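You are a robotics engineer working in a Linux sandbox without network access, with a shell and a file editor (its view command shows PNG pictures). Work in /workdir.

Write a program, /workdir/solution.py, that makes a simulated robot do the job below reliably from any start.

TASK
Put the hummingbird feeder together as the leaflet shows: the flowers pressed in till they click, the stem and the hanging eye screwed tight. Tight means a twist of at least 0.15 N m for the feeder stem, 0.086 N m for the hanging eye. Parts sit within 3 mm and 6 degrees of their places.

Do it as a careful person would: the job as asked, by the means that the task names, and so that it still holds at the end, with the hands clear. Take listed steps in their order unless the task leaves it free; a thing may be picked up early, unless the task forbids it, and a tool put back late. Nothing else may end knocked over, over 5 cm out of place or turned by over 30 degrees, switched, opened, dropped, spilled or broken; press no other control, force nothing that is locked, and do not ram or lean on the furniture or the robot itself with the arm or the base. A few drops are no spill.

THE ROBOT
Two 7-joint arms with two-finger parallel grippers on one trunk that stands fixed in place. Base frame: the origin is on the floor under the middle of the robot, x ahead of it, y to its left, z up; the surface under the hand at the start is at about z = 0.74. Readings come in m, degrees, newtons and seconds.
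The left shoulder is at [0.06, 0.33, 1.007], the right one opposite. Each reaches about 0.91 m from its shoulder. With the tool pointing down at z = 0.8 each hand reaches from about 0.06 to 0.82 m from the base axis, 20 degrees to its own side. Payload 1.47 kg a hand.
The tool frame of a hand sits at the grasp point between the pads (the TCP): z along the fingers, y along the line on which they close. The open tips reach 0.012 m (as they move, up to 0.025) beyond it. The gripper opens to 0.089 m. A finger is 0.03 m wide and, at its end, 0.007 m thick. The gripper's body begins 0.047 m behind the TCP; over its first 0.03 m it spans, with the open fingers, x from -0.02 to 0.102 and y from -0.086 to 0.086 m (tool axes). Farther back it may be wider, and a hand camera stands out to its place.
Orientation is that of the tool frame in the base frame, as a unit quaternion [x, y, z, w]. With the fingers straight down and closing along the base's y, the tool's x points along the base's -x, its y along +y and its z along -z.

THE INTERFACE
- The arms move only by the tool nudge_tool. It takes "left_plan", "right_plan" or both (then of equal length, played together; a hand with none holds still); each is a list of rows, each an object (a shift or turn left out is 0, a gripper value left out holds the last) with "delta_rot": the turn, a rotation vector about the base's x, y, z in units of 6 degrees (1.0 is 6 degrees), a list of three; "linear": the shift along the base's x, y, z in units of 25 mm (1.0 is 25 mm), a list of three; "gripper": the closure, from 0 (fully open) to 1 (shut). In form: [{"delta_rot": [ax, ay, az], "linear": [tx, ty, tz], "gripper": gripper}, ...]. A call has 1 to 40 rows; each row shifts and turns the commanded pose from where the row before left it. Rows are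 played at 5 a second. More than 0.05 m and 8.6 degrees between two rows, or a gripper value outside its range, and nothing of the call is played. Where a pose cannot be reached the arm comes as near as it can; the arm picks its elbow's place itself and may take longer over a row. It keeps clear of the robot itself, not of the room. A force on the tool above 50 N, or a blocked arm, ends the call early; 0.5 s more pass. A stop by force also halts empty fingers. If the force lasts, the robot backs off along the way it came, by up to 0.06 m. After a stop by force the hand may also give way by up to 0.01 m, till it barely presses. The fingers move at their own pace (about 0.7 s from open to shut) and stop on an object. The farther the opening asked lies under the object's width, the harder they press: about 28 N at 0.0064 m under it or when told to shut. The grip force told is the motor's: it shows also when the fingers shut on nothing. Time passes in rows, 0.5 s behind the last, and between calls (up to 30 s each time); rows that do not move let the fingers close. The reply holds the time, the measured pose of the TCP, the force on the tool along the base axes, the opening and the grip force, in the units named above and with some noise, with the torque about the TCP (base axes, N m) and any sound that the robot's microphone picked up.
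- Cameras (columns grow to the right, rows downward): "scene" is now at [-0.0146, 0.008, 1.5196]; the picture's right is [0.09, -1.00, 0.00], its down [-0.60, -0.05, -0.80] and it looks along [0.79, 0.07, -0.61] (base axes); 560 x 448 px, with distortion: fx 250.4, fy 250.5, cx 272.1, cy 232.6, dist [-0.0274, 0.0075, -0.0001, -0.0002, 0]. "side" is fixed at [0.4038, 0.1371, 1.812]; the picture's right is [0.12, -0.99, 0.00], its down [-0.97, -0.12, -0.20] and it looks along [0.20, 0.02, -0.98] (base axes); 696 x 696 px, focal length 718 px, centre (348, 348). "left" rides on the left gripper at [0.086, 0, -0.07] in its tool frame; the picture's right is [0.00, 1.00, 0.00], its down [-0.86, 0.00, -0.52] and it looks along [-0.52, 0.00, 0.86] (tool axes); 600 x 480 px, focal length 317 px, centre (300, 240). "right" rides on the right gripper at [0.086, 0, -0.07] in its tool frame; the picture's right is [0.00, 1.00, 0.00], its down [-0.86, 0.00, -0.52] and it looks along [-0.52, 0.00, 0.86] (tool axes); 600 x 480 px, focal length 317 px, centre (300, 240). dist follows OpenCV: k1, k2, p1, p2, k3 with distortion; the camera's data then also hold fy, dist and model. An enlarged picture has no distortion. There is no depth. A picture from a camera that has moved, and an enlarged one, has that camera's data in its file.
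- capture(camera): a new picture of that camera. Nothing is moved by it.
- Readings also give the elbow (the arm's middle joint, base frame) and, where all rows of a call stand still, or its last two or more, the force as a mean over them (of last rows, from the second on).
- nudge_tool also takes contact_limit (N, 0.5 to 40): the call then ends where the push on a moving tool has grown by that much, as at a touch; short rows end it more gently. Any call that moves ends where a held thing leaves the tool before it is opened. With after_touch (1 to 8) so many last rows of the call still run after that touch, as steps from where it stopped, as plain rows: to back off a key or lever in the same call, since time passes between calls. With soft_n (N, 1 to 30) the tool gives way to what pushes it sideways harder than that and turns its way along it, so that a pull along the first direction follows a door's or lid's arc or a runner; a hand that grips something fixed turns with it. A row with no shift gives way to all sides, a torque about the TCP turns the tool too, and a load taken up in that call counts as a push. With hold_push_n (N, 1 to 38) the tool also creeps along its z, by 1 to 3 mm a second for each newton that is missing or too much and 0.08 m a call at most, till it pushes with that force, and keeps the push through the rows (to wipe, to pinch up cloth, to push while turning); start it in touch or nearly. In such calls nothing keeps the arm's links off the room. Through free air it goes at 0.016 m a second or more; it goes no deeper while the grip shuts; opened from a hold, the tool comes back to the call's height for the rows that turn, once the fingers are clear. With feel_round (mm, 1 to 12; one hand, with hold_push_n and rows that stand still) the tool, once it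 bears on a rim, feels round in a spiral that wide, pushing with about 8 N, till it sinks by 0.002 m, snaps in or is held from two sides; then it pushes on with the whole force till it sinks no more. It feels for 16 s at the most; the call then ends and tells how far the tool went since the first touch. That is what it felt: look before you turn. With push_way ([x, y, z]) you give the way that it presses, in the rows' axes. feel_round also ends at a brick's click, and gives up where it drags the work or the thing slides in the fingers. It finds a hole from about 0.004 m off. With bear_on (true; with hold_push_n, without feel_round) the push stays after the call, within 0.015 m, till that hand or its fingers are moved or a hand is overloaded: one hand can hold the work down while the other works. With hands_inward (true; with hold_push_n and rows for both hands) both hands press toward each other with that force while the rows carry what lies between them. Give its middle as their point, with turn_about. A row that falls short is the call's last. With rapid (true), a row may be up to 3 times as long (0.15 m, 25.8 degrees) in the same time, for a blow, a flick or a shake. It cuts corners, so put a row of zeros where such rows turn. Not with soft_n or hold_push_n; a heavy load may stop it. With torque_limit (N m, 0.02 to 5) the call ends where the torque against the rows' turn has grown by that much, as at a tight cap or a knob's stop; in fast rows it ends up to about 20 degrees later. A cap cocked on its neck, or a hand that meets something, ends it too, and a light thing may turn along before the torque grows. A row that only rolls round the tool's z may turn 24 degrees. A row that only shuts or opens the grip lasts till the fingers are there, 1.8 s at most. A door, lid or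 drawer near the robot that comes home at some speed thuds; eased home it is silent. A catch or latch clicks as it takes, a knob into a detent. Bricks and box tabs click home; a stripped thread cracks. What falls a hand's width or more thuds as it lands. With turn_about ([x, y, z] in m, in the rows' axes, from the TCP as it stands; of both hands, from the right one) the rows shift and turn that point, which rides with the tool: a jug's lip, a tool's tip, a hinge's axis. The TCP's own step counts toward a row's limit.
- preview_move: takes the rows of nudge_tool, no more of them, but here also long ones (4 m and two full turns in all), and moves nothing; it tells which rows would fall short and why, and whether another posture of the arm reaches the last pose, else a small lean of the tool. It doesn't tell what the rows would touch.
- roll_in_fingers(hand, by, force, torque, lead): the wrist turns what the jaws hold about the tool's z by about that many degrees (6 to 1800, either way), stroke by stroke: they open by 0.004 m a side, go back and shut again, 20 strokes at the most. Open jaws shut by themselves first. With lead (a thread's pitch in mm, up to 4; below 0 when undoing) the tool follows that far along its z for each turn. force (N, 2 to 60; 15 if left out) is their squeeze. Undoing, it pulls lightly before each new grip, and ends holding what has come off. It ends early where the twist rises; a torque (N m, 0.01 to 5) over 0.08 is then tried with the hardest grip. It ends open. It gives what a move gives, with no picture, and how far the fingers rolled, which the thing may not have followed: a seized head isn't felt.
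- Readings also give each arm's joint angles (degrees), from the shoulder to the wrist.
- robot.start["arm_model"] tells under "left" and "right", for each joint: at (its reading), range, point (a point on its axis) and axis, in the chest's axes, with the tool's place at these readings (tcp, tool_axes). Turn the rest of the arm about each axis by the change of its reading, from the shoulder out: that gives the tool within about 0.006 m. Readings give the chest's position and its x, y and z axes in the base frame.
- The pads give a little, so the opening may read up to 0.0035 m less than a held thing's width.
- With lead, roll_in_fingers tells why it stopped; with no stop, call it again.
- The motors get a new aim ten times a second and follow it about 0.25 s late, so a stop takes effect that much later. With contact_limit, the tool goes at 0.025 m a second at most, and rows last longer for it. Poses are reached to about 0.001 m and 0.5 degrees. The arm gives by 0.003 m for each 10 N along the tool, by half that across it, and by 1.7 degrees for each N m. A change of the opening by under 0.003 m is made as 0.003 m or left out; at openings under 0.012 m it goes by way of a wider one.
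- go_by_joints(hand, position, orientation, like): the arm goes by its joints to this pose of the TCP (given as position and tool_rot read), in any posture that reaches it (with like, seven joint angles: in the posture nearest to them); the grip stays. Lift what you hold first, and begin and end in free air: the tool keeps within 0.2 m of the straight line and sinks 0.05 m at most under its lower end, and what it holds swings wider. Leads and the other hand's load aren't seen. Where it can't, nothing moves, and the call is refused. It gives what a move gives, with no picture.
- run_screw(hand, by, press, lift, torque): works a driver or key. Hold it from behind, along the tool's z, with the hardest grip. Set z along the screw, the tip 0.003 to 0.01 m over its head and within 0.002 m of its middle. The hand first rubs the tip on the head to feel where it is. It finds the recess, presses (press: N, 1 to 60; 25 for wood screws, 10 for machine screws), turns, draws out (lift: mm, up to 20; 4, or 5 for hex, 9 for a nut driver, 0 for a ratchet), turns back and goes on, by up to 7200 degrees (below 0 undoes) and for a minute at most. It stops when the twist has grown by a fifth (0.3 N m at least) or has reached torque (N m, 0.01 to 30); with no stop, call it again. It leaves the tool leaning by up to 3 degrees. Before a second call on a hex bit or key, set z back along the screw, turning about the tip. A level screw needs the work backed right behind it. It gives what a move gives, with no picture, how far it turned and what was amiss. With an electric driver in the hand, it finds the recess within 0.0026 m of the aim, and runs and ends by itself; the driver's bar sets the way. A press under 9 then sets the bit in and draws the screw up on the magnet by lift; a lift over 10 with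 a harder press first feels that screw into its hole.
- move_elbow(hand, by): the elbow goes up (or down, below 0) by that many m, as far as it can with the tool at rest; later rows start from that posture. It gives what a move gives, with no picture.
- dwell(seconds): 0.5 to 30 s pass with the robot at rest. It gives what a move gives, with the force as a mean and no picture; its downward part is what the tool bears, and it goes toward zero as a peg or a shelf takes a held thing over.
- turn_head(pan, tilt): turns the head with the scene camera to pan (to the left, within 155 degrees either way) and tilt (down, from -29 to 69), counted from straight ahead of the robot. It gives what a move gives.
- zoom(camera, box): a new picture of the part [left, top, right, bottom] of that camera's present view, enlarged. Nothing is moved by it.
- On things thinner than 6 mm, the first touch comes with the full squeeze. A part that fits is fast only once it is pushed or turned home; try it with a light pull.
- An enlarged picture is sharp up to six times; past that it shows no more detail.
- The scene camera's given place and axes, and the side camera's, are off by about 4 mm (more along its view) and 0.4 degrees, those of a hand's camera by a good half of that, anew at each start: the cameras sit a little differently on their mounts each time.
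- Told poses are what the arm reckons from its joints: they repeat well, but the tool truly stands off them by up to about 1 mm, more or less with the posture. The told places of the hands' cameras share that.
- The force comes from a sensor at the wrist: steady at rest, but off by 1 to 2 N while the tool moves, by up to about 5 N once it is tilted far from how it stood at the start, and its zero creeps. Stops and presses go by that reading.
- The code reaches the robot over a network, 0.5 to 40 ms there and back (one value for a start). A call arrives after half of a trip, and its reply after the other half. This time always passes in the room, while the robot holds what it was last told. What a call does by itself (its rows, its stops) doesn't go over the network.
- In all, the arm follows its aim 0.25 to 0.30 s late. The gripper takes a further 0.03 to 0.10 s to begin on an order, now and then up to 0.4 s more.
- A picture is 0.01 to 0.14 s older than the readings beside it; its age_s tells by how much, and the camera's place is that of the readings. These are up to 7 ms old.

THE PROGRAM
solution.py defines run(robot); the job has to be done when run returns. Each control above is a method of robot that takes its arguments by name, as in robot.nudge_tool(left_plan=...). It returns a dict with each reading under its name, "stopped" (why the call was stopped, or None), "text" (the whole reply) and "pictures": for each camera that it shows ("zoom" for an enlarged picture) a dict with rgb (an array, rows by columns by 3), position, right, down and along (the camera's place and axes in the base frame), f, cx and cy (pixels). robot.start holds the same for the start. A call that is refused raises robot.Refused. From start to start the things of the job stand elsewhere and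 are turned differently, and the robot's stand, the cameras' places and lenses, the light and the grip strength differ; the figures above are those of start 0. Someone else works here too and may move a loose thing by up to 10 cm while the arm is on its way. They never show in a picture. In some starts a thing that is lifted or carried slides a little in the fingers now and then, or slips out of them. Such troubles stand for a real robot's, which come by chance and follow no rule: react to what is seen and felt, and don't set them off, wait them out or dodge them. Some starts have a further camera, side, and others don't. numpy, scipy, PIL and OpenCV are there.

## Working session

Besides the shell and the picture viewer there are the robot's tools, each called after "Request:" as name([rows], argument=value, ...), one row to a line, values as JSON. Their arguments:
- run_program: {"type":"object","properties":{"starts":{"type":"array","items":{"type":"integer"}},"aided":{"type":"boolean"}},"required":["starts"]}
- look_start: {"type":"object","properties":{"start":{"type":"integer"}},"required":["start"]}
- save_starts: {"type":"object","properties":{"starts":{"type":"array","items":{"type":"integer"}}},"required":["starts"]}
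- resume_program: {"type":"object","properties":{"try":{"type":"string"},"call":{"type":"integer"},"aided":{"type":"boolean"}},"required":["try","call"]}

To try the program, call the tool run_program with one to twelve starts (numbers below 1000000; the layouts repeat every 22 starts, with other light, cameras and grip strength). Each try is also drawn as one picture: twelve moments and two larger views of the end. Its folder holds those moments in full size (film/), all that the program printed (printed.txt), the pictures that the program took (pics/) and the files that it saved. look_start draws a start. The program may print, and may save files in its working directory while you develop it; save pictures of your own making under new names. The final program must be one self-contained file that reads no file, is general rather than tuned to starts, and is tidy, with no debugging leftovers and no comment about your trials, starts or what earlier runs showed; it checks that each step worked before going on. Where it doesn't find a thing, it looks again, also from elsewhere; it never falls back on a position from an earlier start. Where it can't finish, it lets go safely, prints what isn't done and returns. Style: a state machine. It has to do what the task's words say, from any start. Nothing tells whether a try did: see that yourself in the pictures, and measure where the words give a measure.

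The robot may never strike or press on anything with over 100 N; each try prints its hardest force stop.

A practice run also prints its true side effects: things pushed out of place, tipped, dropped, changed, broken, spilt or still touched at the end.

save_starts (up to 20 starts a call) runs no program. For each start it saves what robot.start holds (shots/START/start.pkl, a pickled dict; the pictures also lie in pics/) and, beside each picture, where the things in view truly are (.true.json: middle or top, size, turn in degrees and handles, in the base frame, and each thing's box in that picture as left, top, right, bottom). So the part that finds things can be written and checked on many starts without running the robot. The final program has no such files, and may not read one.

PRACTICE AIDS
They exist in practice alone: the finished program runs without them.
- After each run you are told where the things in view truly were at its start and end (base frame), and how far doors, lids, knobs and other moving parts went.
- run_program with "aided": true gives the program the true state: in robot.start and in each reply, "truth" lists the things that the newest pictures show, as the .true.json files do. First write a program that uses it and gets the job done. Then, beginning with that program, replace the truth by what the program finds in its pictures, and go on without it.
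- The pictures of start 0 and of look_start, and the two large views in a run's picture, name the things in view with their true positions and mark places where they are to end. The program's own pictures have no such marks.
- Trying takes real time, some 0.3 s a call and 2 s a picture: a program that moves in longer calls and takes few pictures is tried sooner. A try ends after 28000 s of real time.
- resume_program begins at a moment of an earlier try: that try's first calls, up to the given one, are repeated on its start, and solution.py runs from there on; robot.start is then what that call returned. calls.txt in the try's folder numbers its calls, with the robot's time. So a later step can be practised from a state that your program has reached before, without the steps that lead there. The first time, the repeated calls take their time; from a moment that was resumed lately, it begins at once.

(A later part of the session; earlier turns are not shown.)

```bash
cd /workdir; cat dev/motion.py dev/plan.py
```

```text
# ---------------------------------------------------------------- The arms

FULL_GAP = 0.0889
FLIP = np.diag([1.0, -1.0, -1.0])
SHOULDER = {"left": np.array([0.06, 0.33, 1.007]), "right": np.array([0.06, -0.33, 1.007])}
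WRIST_REACH, WRIST_BACK, WRIST_ASIDE = 0.643, 0.247, 0.076
YAW_RANGE = 120
CAMERA, SIGHT = np.array([0.086, 0, -0.07]), np.array([-0.52, 0, 0.86])


@dataclass(eq=False)
class Pose:
    """A hand's pose. Its camera lies toward yaw; lean tips the fingers that way, bank tips them sideways."""
    at: np.ndarray
    yaw: float
    lean: float = 0.0
    bank: float = 0.0

    @cached_property
    def axes(self):
        return Rotation.from_euler("ZYX", [self.yaw, -self.lean, self.bank], degrees=True).as_matrix() @ FLIP

    def place(self, points):
        return self.at + np.asarray(points) @ self.axes.T

    def moved(self, by):
        return replace(self, at=self.at + by)

    def swing(self, other):
        return float(np.linalg.norm([other.yaw - self.yaw, other.lean - self.lean, other.bank - self.bank]))

    def steps_to(self, other, count):
        ends = [np.r_[pose.at, pose.yaw, pose.lean, pose.bank] for pose in (self, other)]
        return [Pose(row[:3], *row[3:]) for row in np.linspace(*ends, count + 1)[1:]]


PARKED = {"left": Pose(np.array([0.36, 0.62, 0.97]), 30), "right": Pose(np.array([0.42, -0.45, 0.97]), 0)}


def tip_reach(gap):
    """How far the fingertips reach beyond the TCP; they swing on an arc as they close."""
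    aside = 0.0355 - (FULL_GAP - gap) / 2
    return float(np.sqrt(0.055 ** 2 - aside ** 2)) - 0.030


def finger_shape(gap):
    half, tip = gap / 2 / MM + 0.15, tip_reach(gap) / MM - 1.3
    corners = ((37.3, 11.9), (36.4, 14.1), (34.2, 15), (3.1, 15), (0.9, 14.1), (0, 11.9))
    pad = slab([(tip - back, width, half, half + 2.1) for back, width in corners])
    plate = slab([(tip - back, 15, half + 2.1, half + 7.3) for back in (37.3, 0)])
    return Shape("dark", *(body @ turn_z(angle) for body in (pad, plate) for angle in (0, 180)))


@lru_cache
def hand_points(gap):
    """Points on the fingers, the gripper's body, its camera and the wrist, in the tool frame."""
    half, tip = gap / 2 / MM, tip_reach(gap) / MM
    finger = np.array([(half, tip), (half + 7, tip), (half + 13, tip - 10), (half + 13, tip - 25),
                       (half + 19, tip - 42), (55 + 0.73 * half, -36 - 0.75 * half)])
    points = [(x, side * y, z) for start, end in zip(finger, finger[1:]) for y, z in np.linspace(start, end, 5)
              for side in (-1, 1) for x in np.linspace(-15, 15, 5)]
    points += [(x * width, y, z) for z, width in ((-48, 25), (-64, 27), (-80, 29), (-98, 31), (-115, 34), (-150, 38))
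               for x in np.linspace(-1, 1, 7) for y in np.linspace(-52, 52, 13)]
    points += [(x, y, z) for y in np.linspace(-16, 16, 5)
               for x, z in ((-55, -82), (-55, -102), (-55, -122), (50, -108), (63, -100), (76, -78), (96, -64), (112, -86))]
    points += [(x, y, z) for x, y, _ in circle(48, 24) for z in range(-270, -169, 20)]
    return np.array(points) * MM


def row(shift=(0, 0, 0), turn=(0, 0, 0)):
    return {"linear": [float(value) / 0.025 for value in shift], "delta_rot": [float(value) / 6 for value in turn]}


def clicks(reply):
    return "snap" in reply.get("heard", "")


class Arm:
    """One arm. habit is the turn of the hand, from straight outward, that it prefers; it changes between attempts."""

    def __init__(self, robot, readings, side):
        self.robot, self.readings, self.side = robot, readings, side
        self.first_view, self.first_pose = Picture(robot.start["pictures"][side]), self.pose
        self.camera_offset, self.habit = None, 0

    def call(self, control, **arguments):
        reply = getattr(self.robot, control)(**arguments)
        self.readings.update(reply)
        return reply

    def reading(self, name):
        return np.array(self.readings[f"{self.side}_{name}"])

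    @property
    def at(self):
        return self.reading("position")

    @property
    def gap(self):
        return float(self.reading("finger_gap"))

    @property
    def pose(self):
        yaw, pitch, bank = (Rotation.from_quat(self.reading("tool_rot")) * Rotation.from_matrix(FLIP)).as_euler(
            "ZYX", degrees=True)
        near = self.heading(self.at) + self.reading("joint angles")[6] * (1 if self.side == "left" else -1)
        return Pose(self.at, near + wrap(yaw - near), -pitch, bank)

    @property
    def fingers(self):
        return Part(finger_shape(self.gap), self.at, self.pose.axes)

    def grips_something(self):
        return self.gap > 3 * MM and self.reading("grip_force") > 2

    def heading(self, point):
        return bearing(point - SHOULDER[self.side])

    def spare_reach(self, pose):
        along, out = pose.axes[:, 2], pose.at - SHOULDER[self.side]
        wrist = out - WRIST_BACK * along - WRIST_ASIDE * unit(out - along * (out @ along))
        return WRIST_REACH - float(np.linalg.norm(wrist))

    def within_reach(self, pose):
        for _ in range(200):
            if self.spare_reach(pose) >= 0:
                break
            pose = pose.moved(-2 * MM * toward(self.heading(pose.at)))
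        return pose

    def play(self, rows, **options):
        for start in range(0, len(rows), 40):
            reply = self.call("nudge_tool", **{f"{self.side}_plan": rows[start:start + 40]}, **options)
            if reply["stopped"]:
                break
        return reply

    def shift(self, by, step=0.02, rest=0, **options):
        count = max(1, int(np.ceil(np.linalg.norm(by) / step)))
        return self.play([row(np.asarray(by) / count)] * count + [row()] * rest, **options)

    def roll(self, degrees, step=22, **options):
        count = max(1, int(np.ceil(abs(degrees) / step)))
        return self.play([row(turn=UP * degrees / count)] * count, **options)

    def open(self, gap):
        return self.play([{"gripper": float(np.clip(1 - gap / FULL_GAP, 0, 1))}])

    def bear_down(self, force):
        """Presses straight down. The arm sags outward under the load, so it aims inward by as much."""
        sag = (SHOULDER[self.side][2] + 0.05 - self.at[2]) / apart(self.at, SHOULDER[self.side])
        way = -unit(UP + sag * toward(self.heading(self.at)))
        return self.play([row()] * 8, hold_push_n=force, push_way=way.tolist())

    def rows_through(self, poses, step, swing):
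        rows, last = [], self.pose
        for goal in poses:
            count = int(np.ceil(max(np.linalg.norm(goal.at - last.at) / step, last.swing(goal) / swing) - 0.01))
            for pose in last.steps_to(goal, count):
                rows.append(row(pose.at - last.at, Rotation.from_matrix(pose.axes @ last.axes.T).as_rotvec(degrees=True)))
                last = pose
        return rows

    def can_follow(self, poses):
        reply = self.robot.preview_move(**{f"{self.side}_plan": self.rows_through(poses, 1.0, 60)})
        return "fall short" not in reply["text"]

    def follow(self, poses, step=0.02):
        reply = self.play(self.rows_through(poses, step, 7.5) + [row()])
        if reply["stopped"]:
            raise Setback(reply["stopped"])
        if np.linalg.norm(self.at - poses[-1].at) > 6 * MM:
            raise Setback(f"the {self.side} hand fell short of its aim")

    def travel(self, goal, relief, load=None):
        """Goes to the goal over everything that stands in the way."""
        points, start = hand_points(self.gap), self.pose
        if load is not None:
            points = np.vstack([points, load.corners])
        for height in np.arange(min(start.at[2], goal.at[2]), 1.12, 0.01):
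            up, over = (self.within_reach(pose.moved(UP * max(0, height - pose.at[2]))) for pose in (start, goal))
            if all(relief.clearance(pose.place(points), 15 * MM) > 11 * MM for pose in [up, *up.steps_to(over, 30)]):
                break
        self.follow([up, over, goal], 0.035 if load is None else 0.02)

    def settle(self, point):
        for _ in range(5):
            miss = point - self.at
            if np.hypot(*miss[:2]) < 0.4 * MM and abs(miss[2]) < 0.7 * MM:
                break
            self.shift(0.7 * miss, rest=1)

    def look(self, points, margin):
        """A picture from the hand's camera, enlarged on the points."""
        pose = self.pose
        box = self.first_view.box(self.first_pose.place((points - pose.at) @ pose.axes), margin)
        data = self.call("zoom", camera=self.side, box=box)["pictures"]["zoom"]
        return Picture(data, 0.0 if self.camera_offset is None else pose.axes @ self.camera_offset)

    def calibrate(self):
        """Finds how the hand's camera really sits, from where it shows the fingers."""
        self.open(0.044)
        picture = self.look(self.fingers.corners, 8 * MM)
        fingers = self.fingers
        ray = unit(fingers.middle - picture.eye)
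        seen, support = align_best([picture], [fingers.moved(ray * MM * k) for k in (0, -4, 4)], (4, 4, 4, 0, 0, 0))
        if support < 0.3:
            raise Setback(f"the {self.side} camera does not show its fingers clearly")
        self.camera_offset = (fingers.at - seen.at) @ fingers.axes


class Head:
    """The scene camera, turned to the table. offset corrects where it is told to be."""

    PATCHES = [np.array([(x, y, TABLE) for x in (0.47, 1.02) for y in span]) for span in ((-0.34, 0.2), (0.1, 0.64))]

    def __init__(self, robot):
        self.robot, self.offset = robot, np.zeros(3)
        robot.turn_head(pan=8, tilt=48)
        self.first_view = Picture(robot.capture(camera="scene")["pictures"]["scene"])

    def look(self):
        replies = [self.robot.zoom(camera="scene", box=self.first_view.box(patch, 0.02)) for patch in self.PATCHES]
        return Overhead([Picture(reply["pictures"]["zoom"], self.offset) for reply in replies])


# ---------------------------------------------------------------- Planning a move

PLAY = 14 * MM
LEANS = range(-64, 65, 4)
MOST_LEAN = 76
NEARLY_UPRIGHT = 6


@dataclass(eq=False)
class Move:
    """One part's way from where it is to its seat, or (with no seat) to a better place on the table."""
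    kind: Kind
    hold: Hold
    arm: Arm
    part: Part
    grip: Pose
    goal: Pose
    seat: Part = None

    @property
    def hover(self):
        """The grip, raised till the fingertips are clear of the part."""
        tips = self.grip.place(hand_points(self.hold.span))[:, 2].min()
        return self.grip.moved(UP * (self.part.corners[:, 2].max() - tips + 16 * MM))


def holding(held, foot, yaw, tilt=0.0):
    """The hand's pose that has the held part's foot at that point and its axis so far from upright."""
    x, y, z = FLIP @ held.axes[:, 2]
    lean = np.degrees(np.arctan2(x, z))
    pose = Pose(foot, yaw, lean - np.sign(lean) * tilt, np.degrees(np.arctan(y / z)) if z > 0.5 else 0.0)
    return pose.moved(-pose.axes @ held.at)


def on_end(tilt):
    return min(tilt, 180 - tilt) < NEARLY_UPRIGHT


def overhang(hold, part, tilt):
    """How far the fingertips may reach below the hold when the part rests with this tilt."""
    up = turn_z(bearing(part.axes[2])) @ turn_y(tilt) @ UP
    above = hold.height * up[2] - float(np.min(part.shape.corners @ up)) - 1.8 * MM
    return round(min(above, hold.room if on_end(tilt) else 20 * MM), 4)


@lru_cache(maxsize=None)
def spot_on_pad(*limits):
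    """The best place (off the middle, back from the tip) of the hold on a pad, given pairs of lean and overhang."""
    aside, back = np.mgrid[-12:12.1:0.5, 1.5:15:0.25] * MM
    purchase = (15 * MM - np.abs(aside)) * back
    for lean, allowed in limits:
        sin, cos = np.sin(np.radians(lean)), np.cos(np.radians(lean))
        purchase *= back * cos + 15 * MM * abs(sin) + aside * sin <= allowed + 1e-6
    best = np.argmax(purchase)
    return (aside.flat[best], back.flat[best]) if purchase.any() else None


def ease(arm, pose, raised, hold, relief):
    """The cost of working at a pose: low when it is well within reach, roomy and not twisted; inf when impossible."""
    reach = min(arm.spare_reach(pose), arm.spare_reach(pose.moved(UP * raised)))
    if reach < 0 or abs(pose.lean) > MOST_LEAN:
        return np.inf
    points = pose.place(hand_points(hold.span + PLAY))
    tight = sum(relief.clearance(points, margin * MM) < -0.5 * MM for margin in (3, 6, 9, 15))
    if tight == 4:
        return np.inf
    twisted = abs(pose.yaw - arm.heading(pose.at) - arm.habit)
    return abs(pose.lean) + 0.03 * twisted + 5 * tight ** 2 + 600 * max(0, 0.015 - reach)


def grip_yaws(arm, kind, part, to_seat):
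    """The hand's yaws at which it can shut on the part, each with a cost for being askew."""
    heading = arm.heading(part.at)
    if not on_end(part.tilt):
        yaws = [(bearing(part.axes[:, 2]) + turn, 0) for turn in (0, 180)]
    elif kind is EYE and to_seat:
        yaws = [(part.yaw + turn, 0) for turn in (0, 180)]
    elif kind is EYE:
        yaws = [(part.yaw + turn + askew, 2 * abs(askew)) for turn in range(0, 360, 90) for askew in range(-24, 25, 12)]
    else:
        yaws = [(heading + turn, 0) for turn in range(-YAW_RANGE, YAW_RANGE + 1, 15)]
    return [(heading + wrap(yaw - heading), cost) for yaw, cost in yaws if abs(wrap(yaw - heading)) < YAW_RANGE + 1]


def grips(arms, kind, part, end_tilt, to_seat, relief):
    """The ways (cost, arm, pose) to take the part so that it can be put down with that tilt, the easiest first."""
    found, hold = {}, kind.hold_for(part)
    now, later = overhang(hold, part, part.tilt), overhang(hold, part, end_tilt)
    raised = part.corners[:, 2].max() - part.place(UP * hold.height)[2] + now + 16 * MM
    for arm in arms:
        for (yaw, askew), lean in product(grip_yaws(arm, kind, part, to_seat), LEANS):
            grip = Pose(part.place(UP * hold.height), yaw, lean)
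            end_lean = round(holding(part.seen_from(grip), grip.at, yaw, end_tilt).lean)
            spot = spot_on_pad((lean, now), (end_lean, later))
            if spot and abs(end_lean) <= (kind.lean + 3 if to_seat else MOST_LEAN):
                grip = grip.moved(-grip.axes @ [spot[0], 0, tip_reach(hold.span) - spot[1]])
                cost = ease(arm, grip, raised, hold, relief) + abs(end_lean) / 2 + askew
                if cost < found.get((arm, lean, end_lean), [np.inf])[0]:
                    found[arm, lean, end_lean] = cost, arm, grip
    return sorted(found.values(), key=first)


def seat_goals(arm, kind, hold, held, seats, relief):
    for seat in seats:
        for turn in [90] if kind.twist else range(-90, 91, 15):
            goal = holding(held, seat.at, arm.heading(seat.at) + turn)
            yield ease(arm, goal, TABLE + kind.entry + 20 * MM - seat.at[2], hold, relief), goal, seat


def table_goals(arm, left, kind, hold, held, tilt, spots, relief):
    """Ways to put the held part down with that tilt so that the left hand takes it well afterwards."""
    lean, usual = abs(holding(held, CORNER, 0, tilt).lean), kind.holds[0]
    in_reach = ((cost, at) for cost, at in spots if arm.spare_reach(Pose(at + UP * 0.06, arm.heading(at), lean)) > 0)
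    for awkward, spot in islice(in_reach, 16):
        for turn in range(-YAW_RANGE, YAW_RANGE + 1, 30):
            goal = holding(held, spot, arm.heading(spot) + turn, tilt)
            part = held.carried_by(goal)
            goal = goal.moved(np.r_[(spot - part.middle)[:2], TABLE - part.corners[:, 2].min()])
            cost = ease(arm, goal, 40 * MM, hold, relief) + awkward
            if tilt:
                cost += 60 * part.axes[:, 2] @ toward(left.heading(spot))
            elif kind is EYE and cost < np.inf:
                cost += min(ease(left, Pose(spot + UP * usual.height, yaw), 40 * MM, usual, relief)
                            for yaw, _ in grip_yaws(left, kind, held.carried_by(goal), True))
            yield cost, goal, None


def free_spots(part, table, relief):
    """Spots on the table where the left hand could take the part easily, with their costs, the best first."""
    free = (table & (relief.heights < TABLE + MM)).astype(np.uint8)
    room = cv2.distanceTransform(free, cv2.DIST_L2, 5)[::10, ::10].ravel() * CELL
    room -= np.linalg.norm((part.corners - part.middle)[:, :2], axis=1).max()
    spots = GRID[::10, ::10].reshape(-1, 3)
    near = np.linalg.norm((spots - SHOULDER["left"])[:, :2], axis=1) < (0.685 if part.tilt < NEARLY_UPRIGHT else 0.62)
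    costs = 100 * np.linalg.norm(spots - part.at, axis=1) - 600 * np.minimum(room, 0.05)
    good = grown(table, -45 * MM)[cells(spots)] & (room > 12 * MM) & near
    return sorted(zip(costs[good], spots[good]), key=first)


def plan_move(arms, kind, part, relief, seats=(), table=None):
    """Plans the part's move to one of the seats or, given the table, to a better place on it; None if there is none."""
    def moves(tilt):
        for effort, arm, grip in grips(arms, kind, part, tilt, bool(seats), relief):
            held = part.seen_from(grip)
            goals = (seat_goals(arm, kind, hold, held, seats, relief) if seats
                     else table_goals(arm, arms[0], kind, hold, held, tilt, spots, relief))
            cost, goal, seat = min(goals, key=first, default=(np.inf, None, None))
            if cost < np.inf:
                yield effort + cost, Move(kind, hold, arm, part, grip, goal, seat)

    hold, spots = kind.hold_for(part), None if seats else free_spots(part, table, relief)
    for tilt in [0] if seats else [tilt for tilt in kind.tilts if tilt < max(part.tilt + 25, 50)]:
        for _, move in sorted(islice(moves(tilt), 10), key=first):
            if move.arm.can_follow([move.hover, move.grip, move.hover, move.goal.moved(UP * 20 * MM), move.goal]):
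                return move
    return None


def viewpoints(arms, spot, distance, relief, asides=(0.0,)):
    """An arm, and poses side by side from which its camera sees the spot from that distance."""
    found = []
    for arm, turn, lean in product(arms, range(-90, 91, 30), range(0, 61, 10)):
        pose = Pose(spot, arm.heading(spot) + turn, lean)
        poses = [pose.moved(-pose.axes @ (CAMERA + distance * SIGHT + [0, aside, 0])) for aside in asides]
        if all(arm.spare_reach(one) > 5 * MM and relief.clearance(one.place(hand_points(FULL_GAP)), 15 * MM) > 11 * MM
               for one in poses):
            hidden = sum(relief.clearance(np.linspace(spot, one.place(CAMERA), 30)[2:], 3 * MM) < 0 for one in poses)
            cost = lean + abs(turn - arm.habit) / 10 + 30 * hidden + 20 * apart(spot, SHOULDER[arm.side])
            found.append((cost, arm, poses))
    if not found:
        raise Setback("no hand can look at that place")
    return min(found, key=first)[1:]


def better_place(at, table, relief, avoid=None):
    """Where the feeder could be slid to: in easy reach of the left hand and clear of other things, above all avoid."""
    low, tall = (cv2.distanceTransform(free.astype(np.uint8), cv2.DIST_L2, 5) * CELL
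                 for free in (table & (relief.heights < TABLE + MM), relief.heights < TABLE + COVER.seat - 5 * MM))
    room = np.minimum(low - 0.085, tall - 0.11)

    def cost(spot):
        way = room[cells(np.linspace(at, spot, 20))]
        if way.min() < min(way[0] - 2 * MM, 6 * MM):
            return np.inf
        crowding = 0 if avoid is None else max(0, 0.19 - apart(spot, avoid))
        return (apart(spot, at) + 10 * max(0, apart(spot, SHOULDER["left"]) - 0.61) + 5 * crowding
                - 3 * min(way[-1], 0.04))

    return min([at, *(at + shift for k in range(2, 17) for shift in circle(0.01 * k, 36))], key=cost)
```

```bash
cd /workdir; sed -n 1,290p dev/job.py
```

```text
# ---------------------------------------------------------------- The job

class State(Enum):
    SURVEY = auto()
    CHOOSE = auto()
    LOCATE = auto()
    SEARCH = auto()
    STUDY = auto()
    DRAW = auto()
    APPROACH = auto()
    GRIP = auto()
    SET_DOWN = auto()
    AIM = auto()
    INSERT = auto()
    PRESS = auto()
    SCREW = auto()
    RELEASE = auto()
    CHECK = auto()
    RECOVER = auto()
    DONE = auto()
    STUCK = auto()


SETBACKS_PER_STEP = 14
SETBACKS_PER_STEP = 6  #D
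STATES_PER_STEP = 250
FEEDER_RANGE = 0.655
LOOKOUTS = [np.array([x, y, TABLE]) for x in (0.62, 0.84) for y in (0.1, -0.15, 0.38)]
HABITS = (0, 0, 60, -60, 100, -100)
PECKS = ([np.zeros(3)], [np.zeros(3), *circle(1.5 * MM, 6)], [np.zeros(3), *circle(1.5 * MM, 6), *circle(3 * MM, 11)])
LIGHTLY = 3


class Job:
    """The state machine. Each state is the method of its name and returns the next state.

    loose are the parts known to lie about, strays the places where a missing one may be, and suspect the place where
    the part in work was left in doubt. held is that part in the hand's frame, fast whether it has been fastened.
    """

    def __init__(self, robot):
        readings = dict(robot.start)
        self.robot, self.head = robot, Head(robot)
        self.arms = [Arm(robot, readings, side) for side in ("left", "right")]
        self.ground, self.table = np.full(GRID.shape[:2], TABLE + 0.11, np.float32), None
        self.feeder, self.loose, self.strays, self.lookouts = None, [], [], []
        self.move = self.held = self.depth_error = self.suspect = self.hindered = self.sighted = None
        self.aims, self.fast, self.drawn, self.studied = 0, False, False, False

    def run(self):
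        state, step, states, setbacks = State.SURVEY, 0, 0, 0
        while state not in (State.DONE, State.STUCK):
            if len(STEPS) - len(self.steps_left) > step:
                step, states, setbacks = step + 1, 0, 0
            for arm in self.arms:
                arm.habit = HABITS[setbacks % len(HABITS)]
            note(state.name)  #D
            try:
                state, states = getattr(self, state.name.lower())(), states + 1
            except (Setback, self.robot.Refused) as trouble:
                print(f"Setback in {state.name}: {trouble}")
                state, setbacks = State.RECOVER, setbacks + 1
            if setbacks > SETBACKS_PER_STEP or states > STATES_PER_STEP:
                state = State.STUCK
        if state is State.STUCK:
            self.let_go()
        print("Not done: " + ", ".join(kind.name for kind in self.steps_left) if self.steps_left
              else "The feeder is assembled.")

    # ------------------------------------------------------------ What is known

    @property
    def steps_left(self):
        return STEPS[len(self.feeder.fitted) if self.feeder else 0:]

    @property
    def kind(self):
        return self.steps_left[0]

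    @property
    def things(self):
        return self.loose + (self.feeder.parts if self.feeder else [])

    def relief(self, without=None):
        return Relief(self.ground, [part for part in self.things if part is not without])

    def loose_of(self, kind):
        return [part for part in self.loose if part.shape is kind.shape]

    def missing(self, kind):
        return self.steps_left.count(kind) - len(self.loose_of(kind))

    def take_stock(self, view):
        """Notes the loose parts that stand upright in the view, and patches that may be the next part, fallen over."""
        view.explain(self.things, 7.5 * MM)
        on_block = np.abs(self.ground - TABLE - BLOCK_HEIGHT) < MM
        for kind in (COVER, MOAT, FLOWER, STEM, EYE, SEAL):
            height, region = (TABLE + BLOCK_HEIGHT - COVER_TOP, on_block) if kind is FLOWER else (TABLE, self.table)
            for _ in range(self.missing(kind)):
                part = view.find(kind.shape, height, region)
                if part and not (kind is self.kind and view.overlap(part.middle, self.suspect)):
                    self.loose.append(part)
        if self.steps_left:
            shape, relief = self.kind.shape, self.relief()
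            least = 0.2 * np.prod(np.sort(np.ptp(shape.corners, axis=0))[:2]) / CELL ** 2
            spots = [relief.meets(view, blob.mean(axis=0), 12 * MM) for blob in blobs(view.unexplained[shape.tint])
                     if len(blob) > least]
            self.strays += [spot for spot in spots if grown(self.table, -15 * MM)[cells(spot)]][:4]
        note('stock', len(self.loose), min([getattr(p, 'likeness', 1) for p in self.loose] + [1.0]), self.strays)  #D

    def sight_feeder(self, view):
        """Looks for the feeder in the view; where it is not as known, it has to be measured anew."""
        if self.feeder and self.feeder.fitted:
            seen = view.find(COVER.shape, TABLE + COVER.seat, self.table)
        else:
            seen = view.find(CONE, TABLE, self.table)
        if seen and not self.feeder:
            self.feeder = Feeder(seen.at)
        elif seen and apart(seen.at, self.feeder.at) > 6 * MM:
            self.feeder.move_to(seen.at)
            self.feeder.measured = False
        return seen and seen.at

    def measure_feeder(self, arm):
        feeder = self.feeder
        if feeder.fitted:
            feeder.measure_cover(arm.look(feeder.part(COVER).corners, 10 * MM), arm.fingers)
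        else:
            for shape, margin in ((CONE, 22 * MM), (POST, 6 * MM)):
                part = replace(feeder.frame, shape=shape)
                part, support = align([arm.look(part.corners, margin)], part, (8, 8, 0, 0, 0, 0), [arm.fingers], margin)
                note('basin', part.at, support)  #D
                if support < SOUND_FIT:
                    raise Setback("the basin's post is not where it was")
                feeder.move_to(part.at)
        feeder.measured = True
        note('feeder', feeder.at, feeder.frame.yaw, versus(feeder.frame, 'basin'))  #D

    def squeezed(self, part):
        """The ovals that the rubber seal may be between the fingers; none for the other parts."""
        across, widths = self.move.arm.pose.axes[:, 1] @ part.axes, self.move.arm.gap + MM * np.arange(2)
        squeezes = [np.eye(3) - np.outer(across, across) * (1 - width / self.move.hold.span) for width in widths]
        return [replace(part, shape=Shape("rubber", SEAL.shape.bodies[0] @ squeeze))
                for squeeze in squeezes if self.move.kind is SEAL]

    def sense_held(self, picture):
        """Measures how the part sits in the fingers now."""
        pose, fingers = self.move.arm.pose, [self.move.arm.fingers]
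        was = self.held.carried_by(pose)
        part, support = align_best([picture], self.squeezed(was) or [was], snug(was), fingers, 6 * MM)
        note('held', (part.at - was.at) @ pose.axes / MM, support)  #D
        if support < GOOD_FIT or apart(part.at, was.at) > 1.6 * MM:
            was = replace(was, shape=part.shape)
            part, support = align([picture], was, SLIDE, fingers, 10 * MM)
            if support < GOOD_FIT:
                pivot = was.place(UP * self.move.hold.height)
                swung = [was.turned(pivot, angle * pose.axes[:, 1]) for angle in range(-40, 41, 10)]
                part, support = max((part, support), align_best([picture], swung, ANY_POSE, fingers), key=second)
            if support < SOUND_FIT:
                raise Setback(f"the {self.move.kind.name} is not to be seen in the fingers")
            part = part.moved(-pose.axes @ self.depth_error)
            note('slid', (part.at - was.at) @ pose.axes / MM, part.axes[:, 2] @ pose.axes - was.axes[:, 2] @ pose.axes, support)  #D
        self.held = part.seen_from(pose)
        note('held is', versus(part, self.move.kind.name))  #D

    def count_fitted(self, seat):
        self.feeder.fitted.append(seat.seen_from(self.feeder.frame))
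        self.suspect, self.fast, self.drawn = None, False, False

    # ------------------------------------------------------------ Moving

    def is_holding(self):
        return self.held is not None and self.move.arm.grips_something()

    def park(self, but=None):
        for arm in self.arms:
            if arm is not but and np.linalg.norm(arm.at - PARKED[arm.side].at) > 10 * MM:
                arm.travel(PARKED[arm.side], self.relief())

    def go(self, arm, pose, gap):
        """Brings an empty hand to the pose, with the other one out of the way."""
        self.park(but=arm)
        if abs(arm.gap - gap) > 3 * MM:
            arm.open(gap)
        if np.linalg.norm(arm.at - pose.at) < 15 * MM and arm.pose.swing(pose) < 20:
            arm.follow([pose])
        else:
            arm.travel(pose, self.relief())
        if arm.camera_offset is None:
            arm.calibrate()
            arm.open(gap)

    def close_on(self, move):
        """Lowers the open hand from where it hovers and shuts it on the part."""
        arm, kind, span = move.arm, move.kind, move.hold.span
        arm.settle(np.r_[move.grip.at[:2], arm.at[2]])
        for limit in (4, 7):
            if arm.at[2] > move.grip.at[2] + 2 * MM:
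                arm.shift(UP * (move.grip.at[2] - arm.at[2]), 4 * MM, 1, contact_limit=limit)
        if arm.at[2] > move.grip.at[2] + 3 * MM:
            raise Setback(f"the fingers met something on their way to the {kind.name}")
        arm.settle(move.grip.at)
        arm.open(span - 5 * MM if kind is SEAL else 0)
        note('gap', arm.gap, arm.reading('grip_force'), arm.reading('contact_force'))  #D
        if not (arm.grips_something() and (0 if kind is EYE else span - 7 * MM) < arm.gap < span + 3 * MM):
            raise Setback(f"the fingers did not shut on the {kind.name}")

    def open_and_rise(self):
        arm, hold = self.move.arm, self.move.hold
        self.held = None
        arm.open(max(arm.gap, hold.span) + 8 * MM)
        rise = self.move.kind.shape.height - hold.height + hold.room + 20 * MM
        clear = arm.within_reach(arm.pose.moved(UP * rise))
        arm.shift(UP * 10 * MM, rest=1)
        arm.follow([clear], 0.015)

    def let_go(self):
        """Puts what is held back, or else down right where it is, and takes the hands away."""
        def put_back():
            if self.recover() is State.SET_DOWN:
                self.set_down()

        def put_down():
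            if self.is_holding():
                self.move.arm.shift(UP * (TABLE - self.move.arm.at[2]), 4 * MM, contact_limit=4)
                self.open_and_rise()

        for way_out in (put_back, put_down, self.park):
            try:
                way_out()
            except (Setback, self.robot.Refused) as trouble:
                print(f"Setback in letting go: {trouble}")

    # ------------------------------------------------------------ States: finding and choosing

    def survey(self):
        self.move = None
        self.park()
        view = self.head.look()
        self.ground, self.table = view.ground()
        self.loose, self.lookouts, self.studied = [], list(LOOKOUTS), False
        self.strays = [] if self.suspect is None else [self.suspect]
        self.sighted = self.sight_feeder(view)
        self.take_stock(view)
        return State.CHOOSE

    def choose(self):
        if not self.steps_left:
            return State.DONE
        if not self.feeder:
            return State.SEARCH
        kind, feeder, parts = self.kind, self.feeder, self.loose_of(self.kind)
        if not feeder.measured and not (kind is COVER and all(apart(part.at, feeder.at) < 0.15 for part in parts)):
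            return State.SEARCH if self.sighted is None else State.LOCATE
        if self.missing(kind) and self.strays:
            return State.STUDY
        if not parts:
            return State.SEARCH
        if feeder.fitted and apart(feeder.at, SHOULDER["left"]) > FEEDER_RANGE and not self.drawn:
            return State.DRAW
        parts.sort(key=lambda part: apart(part.at, SHOULDER["left"]) - part.tilt)
        for part in parts:
            relief = self.relief(without=part)
            self.move = (feeder.measured and plan_move(self.arms, kind, part, relief, seats=feeder.seats(kind))
                         or plan_move(self.arms, kind, part, relief, table=self.table))
            if self.move:
                note('move', kind.name, self.move.arm.side, self.move.grip, self.move.goal, bool(self.move.seat), part.seen_from(self.move.grip).carried_by(self.move.goal).tilt)  #D
                return State.APPROACH
        self.suspect = parts[0].middle
        if feeder.fitted and apart(self.suspect, feeder.at) < 0.17:
            self.hindered = self.suspect
            return State.DRAW
        raise Setback(f"there is no way to take the {kind.name}")

    def locate(self):
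        """Measures the feeder from close by, which also tells how far off the head camera is."""
        top = max(part.corners[:, 2].max() for part in self.feeder.parts)
        arm, poses = viewpoints(self.arms[:1], np.r_[self.feeder.at[:2], top], 0.135, self.relief())
        self.go(arm, poses[0], FULL_GAP)
        self.measure_feeder(arm)
        if self.sighted is not None:
            self.head.offset[:2] += (self.feeder.at - self.sighted)[:2]
        note('head offset', self.head.offset)  #D
        return State.SURVEY

    def search(self):
        """Looks over the table with the hand cameras for what the head camera does not show."""
        if not self.lookouts:
```

```bash
cd /workdir; sed -n 291,560p dev/job.py; cat dev/hooks.py
```

```text
            found = self.feeder and self.feeder.measured
            raise Setback(f"the {self.kind.name if found else 'basin'} is nowhere to be seen")
        arm, poses = viewpoints(self.arms, self.lookouts.pop(0), 0.3, self.relief())
        self.go(arm, poses[0], FULL_GAP)
        view = Overhead([arm.look(GRID[::40, ::40].reshape(-1, 3), 0)])
        if not (self.feeder and self.feeder.measured) and self.sight_feeder(view) is not None:
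            return State.LOCATE
        self.take_stock(view)
        return State.CHOOSE

    def study(self):
        """Finds out from two viewpoints whether a stray patch is the next part, and how it lies."""
        kind, spot, pictures = self.kind, self.strays.pop(0), []
        arm, poses = viewpoints(self.arms, spot, 0.28 if kind is COVER else 0.18, self.relief(), (-0.045, 0.045))
        for pose in poses:
            self.go(arm, pose, FULL_GAP)
            pictures.append(arm.look(spot[None], np.ptp(kind.shape.corners, axis=0).max() / 2 + 0.045))
        part, support = any_pose(pictures, kind, spot, self.things)
        note('study', spot, support, part and (part.at, part.tilt, bearing(part.axes[:, 2]), versus(part, kind.name)))  #D
        self.suspect, self.studied = None, True
        if support < GOOD_FIT or any(apart(part.middle, other.middle) < 10 * MM for other in self.loose_of(kind)):
            return State.CHOOSE
        for seat in self.feeder.seats(kind):
            if self.fast and np.linalg.norm(part.at - seat.at) < 3 * MM and part.tilt < NEARLY_UPRIGHT:
                self.count_fitted(seat)
                return State.SURVEY
        self.loose.append(part)
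        return State.CHOOSE

    def draw(self):
        """Slides the feeder to where the left hand reaches it better, or away from a part that it hinders."""
        kind = next(kind for kind in (MOAT, STEM, COVER) if kind not in self.steps_left)
        part, avoid = self.feeder.part(kind), self.hindered
        self.drawn, self.hindered = True, None
        shift = better_place(self.feeder.at, self.table, Relief(self.ground, self.loose), avoid) - self.feeder.at
        relief = Relief(self.ground, [thing for thing in self.things if thing.shape is not kind.shape])
        ways = grips(self.arms[:1], kind, part, 0, False, relief) if shift.any() else []
        note('draw', shift)  #D
        if not ways and avoid is not None:
            raise Setback(f"there is no room to take the {self.kind.name}")
        if not ways:
            return State.CHOOSE
        _, arm, grip = ways[0]
        self.move = Move(kind, kind.holds[0], arm, part, grip, grip.moved(shift))
        self.go(arm, self.move.hover, self.move.hold.span + PLAY)
        self.close_on(self.move)
        self.feeder.measured = False
        arm.follow([self.move.goal], 6 * MM)
        self.feeder.move_to(self.feeder.at + shift)
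        self.open_and_rise()
        self.measure_feeder(arm)
        return State.SURVEY

    # ------------------------------------------------------------ States: taking and carrying

    def approach(self):
        move, part, kind = self.move, self.move.part, self.move.kind
        self.go(move.arm, move.hover, move.hold.span + PLAY)
        self.suspect = part.middle
        picture = move.arm.look(part.corners, 14 * MM)
        guesses = spins_of(part) if part.tilt < NEARLY_UPRIGHT else [part]
        seen, support = align_best([picture], guesses, UPRIGHT, [move.arm.fingers], 12 * MM)
        note('look', (seen.middle - part.middle) / MM, support, versus(seen, kind.name))  #D
        if support < (SOUND_FIT if self.studied else SURE_FIT):
            raise Setback(f"the {kind.name} is not as it was seen")
        self.loose[self.loose.index(part)] = move.part = seen
        turned = kind is EYE and abs(seen.axes[:, 0] @ part.axes[:, 1]) > 0.07
        move.grip = move.grip.moved(seen.middle - part.middle)
        if turned or apart(seen.middle, part.middle) > 6 * MM or move.arm.spare_reach(move.hover) < -2 * MM:
            return State.CHOOSE
        return State.GRIP

    def grip(self):
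        move, arm, kind = self.move, self.move.arm, self.move.kind
        self.close_on(move)
        pose, part, fingers = arm.pose, move.part, [arm.fingers]
        part = part.moved(pose.axes[:, 1] * (pose.axes[:, 1] @ (pose.at - part.place(UP * move.hold.height))))
        picture = arm.look(part.corners, 8 * MM)
        guesses = self.squeezed(part) or (spins_of(part) if kind is FLOWER or part.tilt < NEARLY_UPRIGHT else [part])
        part, support = align_best([picture], guesses, snug(part), fingers, 5 * MM)
        if support < GOOD_FIT:
            part, support = align_best([picture], guesses, ANY_POSE, fingers, 6 * MM)
        note('gripped', part.seen_from(pose).at / MM, support, versus(part, kind.name))  #D
        if support < SOUND_FIT:
            raise Setback(f"the {kind.name} is not between the fingers")
        self.depth_error = (align([picture], part, SLIDE, fingers, 2 * MM)[0].middle - part.middle) @ pose.axes
        note('bias', self.depth_error / MM)  #D
        self.held, self.aims, self.fast = part.seen_from(pose), 0, False
        self.loose.remove(move.part)
        if move.seat and apart(part.at, move.seat.at) < 4 * MM and part.at[2] < TABLE + kind.rest + 3 * MM:
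            return self.fastening()
        self.suspect = None
        arm.follow([pose.moved(UP * 20 * MM)], 0.01)
        return State.AIM if move.seat else State.SET_DOWN

    def set_down(self):
        move, arm = self.move, self.move.arm
        planned = move.part.seen_from(move.grip).carried_by(move.goal)
        arm.travel(arm.within_reach(move.goal.moved(UP * 20 * MM)), self.relief(), self.held)
        if planned.tilt < NEARLY_UPRIGHT:
            if move.goal is not move.grip:
                self.sense_held(arm.look(self.held.carried_by(arm.pose).corners, 12 * MM))
            arm.follow([holding(self.held, planned.at + UP * 16 * MM, move.goal.yaw)])
        above = self.held.carried_by(arm.pose).corners[:, 2].min() - planned.corners[:, 2].min()
        arm.shift(-UP * (above + 4 * MM), 2 * MM, contact_limit=2.5)
        note('set down', (self.held.carried_by(arm.pose).at - planned.at) / MM)  #D
        self.loose.append(planned)
        self.suspect = None if planned.tilt < NEARLY_UPRIGHT else planned.middle
        self.open_and_rise()
        return State.SURVEY

    def aim(self):
        """Holds the part just short of its seat, and measures both in one picture."""
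        move, arm, kind, relief = self.move, self.move.arm, self.move.kind, self.relief()
        if self.aims == len(PECKS):
            raise Setback(f"the {kind.name} does not go in")
        back = 0 if kind is COVER else (move.hold.span / 2 + 2 * MM) * toward(move.goal.yaw)
        foot = np.r_[move.seat.at[:2], TABLE + max(kind.entry + 14 * MM, 0.09 * (kind is COVER))] - back
        arm.travel(arm.within_reach(holding(self.held, foot, move.goal.yaw)), relief, self.held)
        target = self.feeder.target(kind, move.seat)
        picture = arm.look(np.vstack([self.held.carried_by(arm.pose).corners, target.corners]), 10 * MM)
        self.sense_held(picture)
        if kind is not COVER:
            others = [arm.fingers, self.held.carried_by(arm.pose)]
            seen, support = align([picture], target, (5, 5, 0, 0, 0, 0), others, 8 * MM)
            note('target', (seen.at - target.at) / MM, support)  #D
            if support < SOUND_FIT:
                raise Setback(f"the place for the {kind.name} is not where it was")
            move.seat = move.seat.moved(seen.at - target.at)
            self.feeder.move_to(self.feeder.at + seen.at - target.at)
        home = holding(self.held, move.seat.at, move.goal.yaw)
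        if abs(home.lean) > kind.lean + 15 or relief.clearance(home.place(hand_points(arm.gap)), 0) < -2 * MM:
            raise Setback(f"the {kind.name} has slid too far in the fingers")
        self.aims += 1
        return State.INSERT

    # ------------------------------------------------------------ States: fitting

    def insert(self):
        """Lowers the part into its seat; where it meets the rim instead, tries close beside."""
        move, arm, kind = self.move, self.move.arm, self.move.kind
        for aside in PECKS[self.aims - 1]:
            above = holding(self.held, np.r_[move.seat.at[:2], TABLE + kind.entry + 4 * MM] + aside, move.goal.yaw)
            arm.follow([replace(above, at=np.r_[above.at[:2], arm.at[2]]), above], 0.01)
            arm.settle(above.at)
            rest = above.at[2] - 4 * MM - kind.entry + kind.rest
            for limit in (3, 6):
                reply = arm.shift(UP * (rest - 6 * MM - arm.at[2]), 2.5 * MM, contact_limit=limit)
                self.fast |= clicks(reply)
                note('down', aside / MM, (arm.at[2] - rest) / MM, arm.reading('contact_force'), bool(reply['stopped']), reply.get('heard'))  #D
                if not self.is_holding():
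                    self.suspect = move.seat.middle
                    raise Setback(f"the {kind.name} has left the fingers")
                if not (reply["stopped"] or self.fast):
                    raise Setback(f"the {kind.name} met nothing where the feeder should be")
                if arm.at[2] < rest + 3 * MM:
                    return self.fastening()
            arm.shift(UP * (above.at[2] - arm.at[2]), 5 * MM)
        return State.AIM

    def fastening(self):
        """Takes note that the part now sits on the feeder, and gives the state that fastens it."""
        move, kind = self.move, self.move.kind
        move.part = self.held.carried_by(move.arm.pose)
        self.held, self.suspect = None, move.seat.middle
        self.fast |= kind is not FLOWER and not kind.twist
        return State.SCREW if kind.twist else State.PRESS if kind is FLOWER else State.RELEASE

    def press(self):
        for force in (18, 26, 36):
            if not self.fast:
                self.fast = clicks(self.move.arm.bear_down(force))
                note('press', force, self.fast, self.move.arm.reading('contact_force'), self.move.arm.at)  #D
        self.move.arm.bear_down(LIGHTLY)
        return State.RELEASE

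    def screw(self):
        """Turns the part down in half turns about its own axis, then tightens it."""
        move, arm, kind = self.move, self.move.arm, self.move.kind
        axis = np.r_[move.part.at[:2], move.goal.at[2] + kind.rest - kind.seat]
        end, turned = arm.heading(axis) - 90, 0.0
        askew = apart(axis, arm.at) > 1.5 * MM or np.hypot(arm.pose.lean, arm.pose.bank) > 2
        note('axis', (axis - arm.at) / MM, arm.pose.lean, arm.pose.bank)  #D
        while turned < 2400:
            if askew or arm.pose.yaw < end + 30:
                lower = min(turned / 360 * PITCH, kind.rest - kind.seat)
                fresh = Pose(axis - UP * lower, arm.pose.yaw + 180 * (arm.pose.yaw < end + 30))
                arm.open(move.hold.span + PLAY)
                if askew:
                    arm.follow([replace(fresh, yaw=arm.pose.yaw)], 4 * MM)
                arm.roll(fresh.yaw - arm.pose.yaw)
                arm.settle(fresh.at)
                arm.open(0)
                if not arm.grips_something():
                    raise Setback(f"the {kind.name} is no longer between the fingers")
            yaw, askew = arm.pose.yaw, False
            arm.play([row()] * 3, hold_push_n=LIGHTLY)
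            stopped = arm.roll(end - yaw, 15, hold_push_n=LIGHTLY, torque_limit=0.065)["stopped"]
            note('stroke', turned + yaw - arm.pose.yaw, arm.at, arm.gap, arm.reading('contact_force'), arm.reading('torque'), bool(stopped))  #D
            if stopped and self.tighten():
                self.fast = True
                return State.RELEASE
            turned += max(yaw - arm.pose.yaw, 30)
        raise Setback(f"the {kind.name} does not get tight")

    def tighten(self):
        """Turns on by small steps, bearing down so that the basin cannot follow. Tells whether the twist was met."""
        arm, twists = self.move.arm, []
        arm.bear_down(16)
        while len(twists) < 14 and not (twists and twists[-1] >= self.move.kind.twist):
            arm.play([row(turn=-3 * UP), row(), row()])
            twists.append(float(arm.reading("torque")[2]))
        note('twists', twists, arm.reading('contact_force'))  #D
        arm.bear_down(LIGHTLY)
        return twists[-1] >= self.move.kind.twist

    def release(self):
        self.open_and_rise()
        return State.CHECK

    def check(self):
        """Counts the part as fitted only when it is seen in its seat."""
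        move, arm, kind, feeder = self.move, self.move.arm, self.move.kind, self.feeder
        seat = min(feeder.seats(kind), key=lambda one: apart(one.at, move.seat.at)).seen_from(feeder.frame)
        feeder.fitted.append(seat)
        try:
            self.measure_feeder(arm)
        finally:
            feeder.fitted.remove(seat)
        seat = seat.carried_by(feeder.frame)
        part = feeder.target(kind, seat) if kind is COVER else seat
        others = [arm.fingers] + ([feeder.part(STEM)] if kind is SEAL else [])
        seen, support = align_best([arm.look(part.corners, 8 * MM)], spins_of(part), SEATED, others, 5 * MM)
        note('check', (seen.at - part.at) / MM, support)  #D
        clicked = self.fast and kind is FLOWER
        if support < SOUND_FIT or np.linalg.norm(seen.at - part.at) > (4.5 if clicked else 2.8) * MM:
            raise Setback(f"the {kind.name} is not in its seat")
        self.count_fitted(seat)
        return State.SURVEY

    def recover(self):
        """Brings a held part back to where it was taken, or else frees the hand, and starts the step afresh."""
        if self.feeder:
            self.feeder.measured = False
        if self.is_holding():
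            self.move.goal, self.move.seat = self.move.grip, None
            return State.SET_DOWN
        if self.move:
            self.open_and_rise()
        return State.SURVEY


def run(robot):
    Job(robot).run()


import pickle, sys, time, traceback
np.set_printoptions(precision=4,suppress=True,linewidth=250)
class Logged:
    me=None
    def __init__(s, robot):
        s._r = robot; s.start = dict(robot.start); s.Refused = robot.Refused; s.log = []; s.n = 0; s.truth=[]; s.t=0; s.tag=None; Logged.me=s
    def __getattr__(s, name):
        def f(**k):
            fr = sys._getframe(1); st = []
            while fr and len(st) < 8: st.append(fr.f_code.co_name); fr = fr.f_back
            r = getattr(s._r, name)(**k); s.n += 1; s.t=r.get('t',s.t)
            if r.get('truth'): s.truth=r['truth']
            e = {a: b for a, b in r.items() if a != 'pictures'}
            e.update(call=name, args=k, stack=st, n=s.n, tag=s.tag)
            s.log.append(e)
            return r
        return f
    def save(s): pickle.dump(s.log, open('log.pkl', 'wb'))
def fmt(x):
    if isinstance(x,(float,np.floating)): return f'{x:.3f}' if abs(x)<2 else f'{x:.1f}'
    if isinstance(x,np.ndarray): return '['+' '.join(f'{v:.4f}' if .4<np.abs(x).max()<1.1 and x.size==3 and .7<x[2]<1.1 else f'{v:.2f}' if np.abs(x).max()>.1 else f'{v:.3f}' for v in x.ravel())+']'
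    if isinstance(x,Pose): return f'<{fmt(x.at)} y{x.yaw:.0f} l{x.lean:.0f}>'
    if isinstance(x,(list,tuple)): return '('+' '.join(fmt(v) for v in x)+')'
    return str(x)
def note(*a):
    L=Logged.me
    if len(a)==1 and a[0].isupper(): L.tag=a[0]; print(f'{a[0]} n={L.n} t={L.t:.0f}')
    else: print('    ',*[fmt(x) for x in a])
def versus(part,name):
    ts=[t for t in Logged.me.truth if t['name'].endswith(name.split()[-1])]
    if not ts: return ''
    c=part.corners; mid=(c.min(0)+c.max(0))/2
    t=min(ts,key=lambda t:apart(t['centre'],mid)); ref=part.at if part.tilt<4 else mid
    return f"vs[{(ref[0]-t['centre'][0])*1e3:.1f} {(ref[1]-t['centre'][1])*1e3:.1f} {(c[:,2].min()-t['foot_top_z'][0])*1e3:.1f} tilt {part.tilt:.0f}/{t['tilt']}]"
def experiment(r): Job(r).run()
def run(robot):
    r=Logged(robot)
    try: experiment(r)
    except SystemExit: pass
    except Exception: print(traceback.format_exc())
    finally: r.save()
    print(' '*2500)
FITS=[]
_align=align; _look=Arm.look
def describe(p):
    for n,s in [(k.name,k.shape) for k in STEPS]+[('BOWL',BOWL),('CONE',CONE),('POST',POST),('HOLE',HOLE),('ROD',ROD)]:
        if p.shape is s: return (n,p.at,p.axes)
    return ((p.shape.tint,p.shape.bodies),p.at,p.axes)
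def align(pictures,part,slack,others=(),search=8*MM):
    out=_align(pictures,part,slack,others,search)
    if Logged.me.tag!='STUDY':
        fr=sys._getframe(1)
        while fr.f_code.co_name in('<genexpr>','align_best'): fr=fr.f_back
        FITS.append(dict(n=[p.n for p in pictures],eye=[p.eye for p in pictures],part=describe(part),out=describe(out[0]),q=out[1],slack=slack,search=search,others=[describe(o) for o in others],tag=Logged.me.tag,by=fr.f_code.co_name))
    return out
def look(s,*a):
    p=_look(s,*a); p.n=Logged.me.n; return p
Arm.look=look
_save=Logged.save
Logged.save=lambda s:(_save(s),pickle.dump(FITS,open('fits.pkl','wb')))

SNAPS={}
_survey=Job.survey
def survey(j):
    L=Logged.me; f=j.feeder
    SNAPS[L.n]=dict(feeder=f and (f.frame.at,f.frame.axes,[describe(p) for p in f.fitted],f.measured),head=j.head.offset.copy(),cams=[a.camera_offset for a in j.arms])
    return _survey(j)
Job.survey=survey
_save2=Logged.save
def save(s):
    _save2(s); st={k:v for k,v in s.start.items() if k not in('pictures','truth','text')}
    st['pictures']={c:dict(p,rgb=p['rgb'].shape) for c,p in s.start['pictures'].items()}
    pickle.dump((st,SNAPS),open('snaps.pkl','wb'))
Logged.save=save
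def restored(r,blob):
    import base64
    st,sn=pickle.loads(base64.b64decode(blob)); now={k:v for k,v in r.start.items() if k!='pictures'}
    for p in st['pictures'].values(): p['rgb']=np.zeros(p['rgb'],np.uint8)
    r.start=st; j=Job(r); j.arms[0].readings.update({k:v for k,v in r.log[0].items() if k.startswith(('left_','right_'))})
    j.head.offset=sn['head']
    for a,c in zip(j.arms,sn['cams']): a.camera_offset=c
    if sn['feeder']:
        at,axes,fitted,measured=sn['feeder']; j.feeder=Feeder(at); j.feeder.frame.axes=axes; j.feeder.measured=measured
        j.feeder.fitted=[Part(next(k.shape for k in STEPS if k.name==n),a,x) for n,a,x in fitted]
    j.ground=np.full(GRID.shape[:2],TABLE+.11,np.float32)
    return j
```

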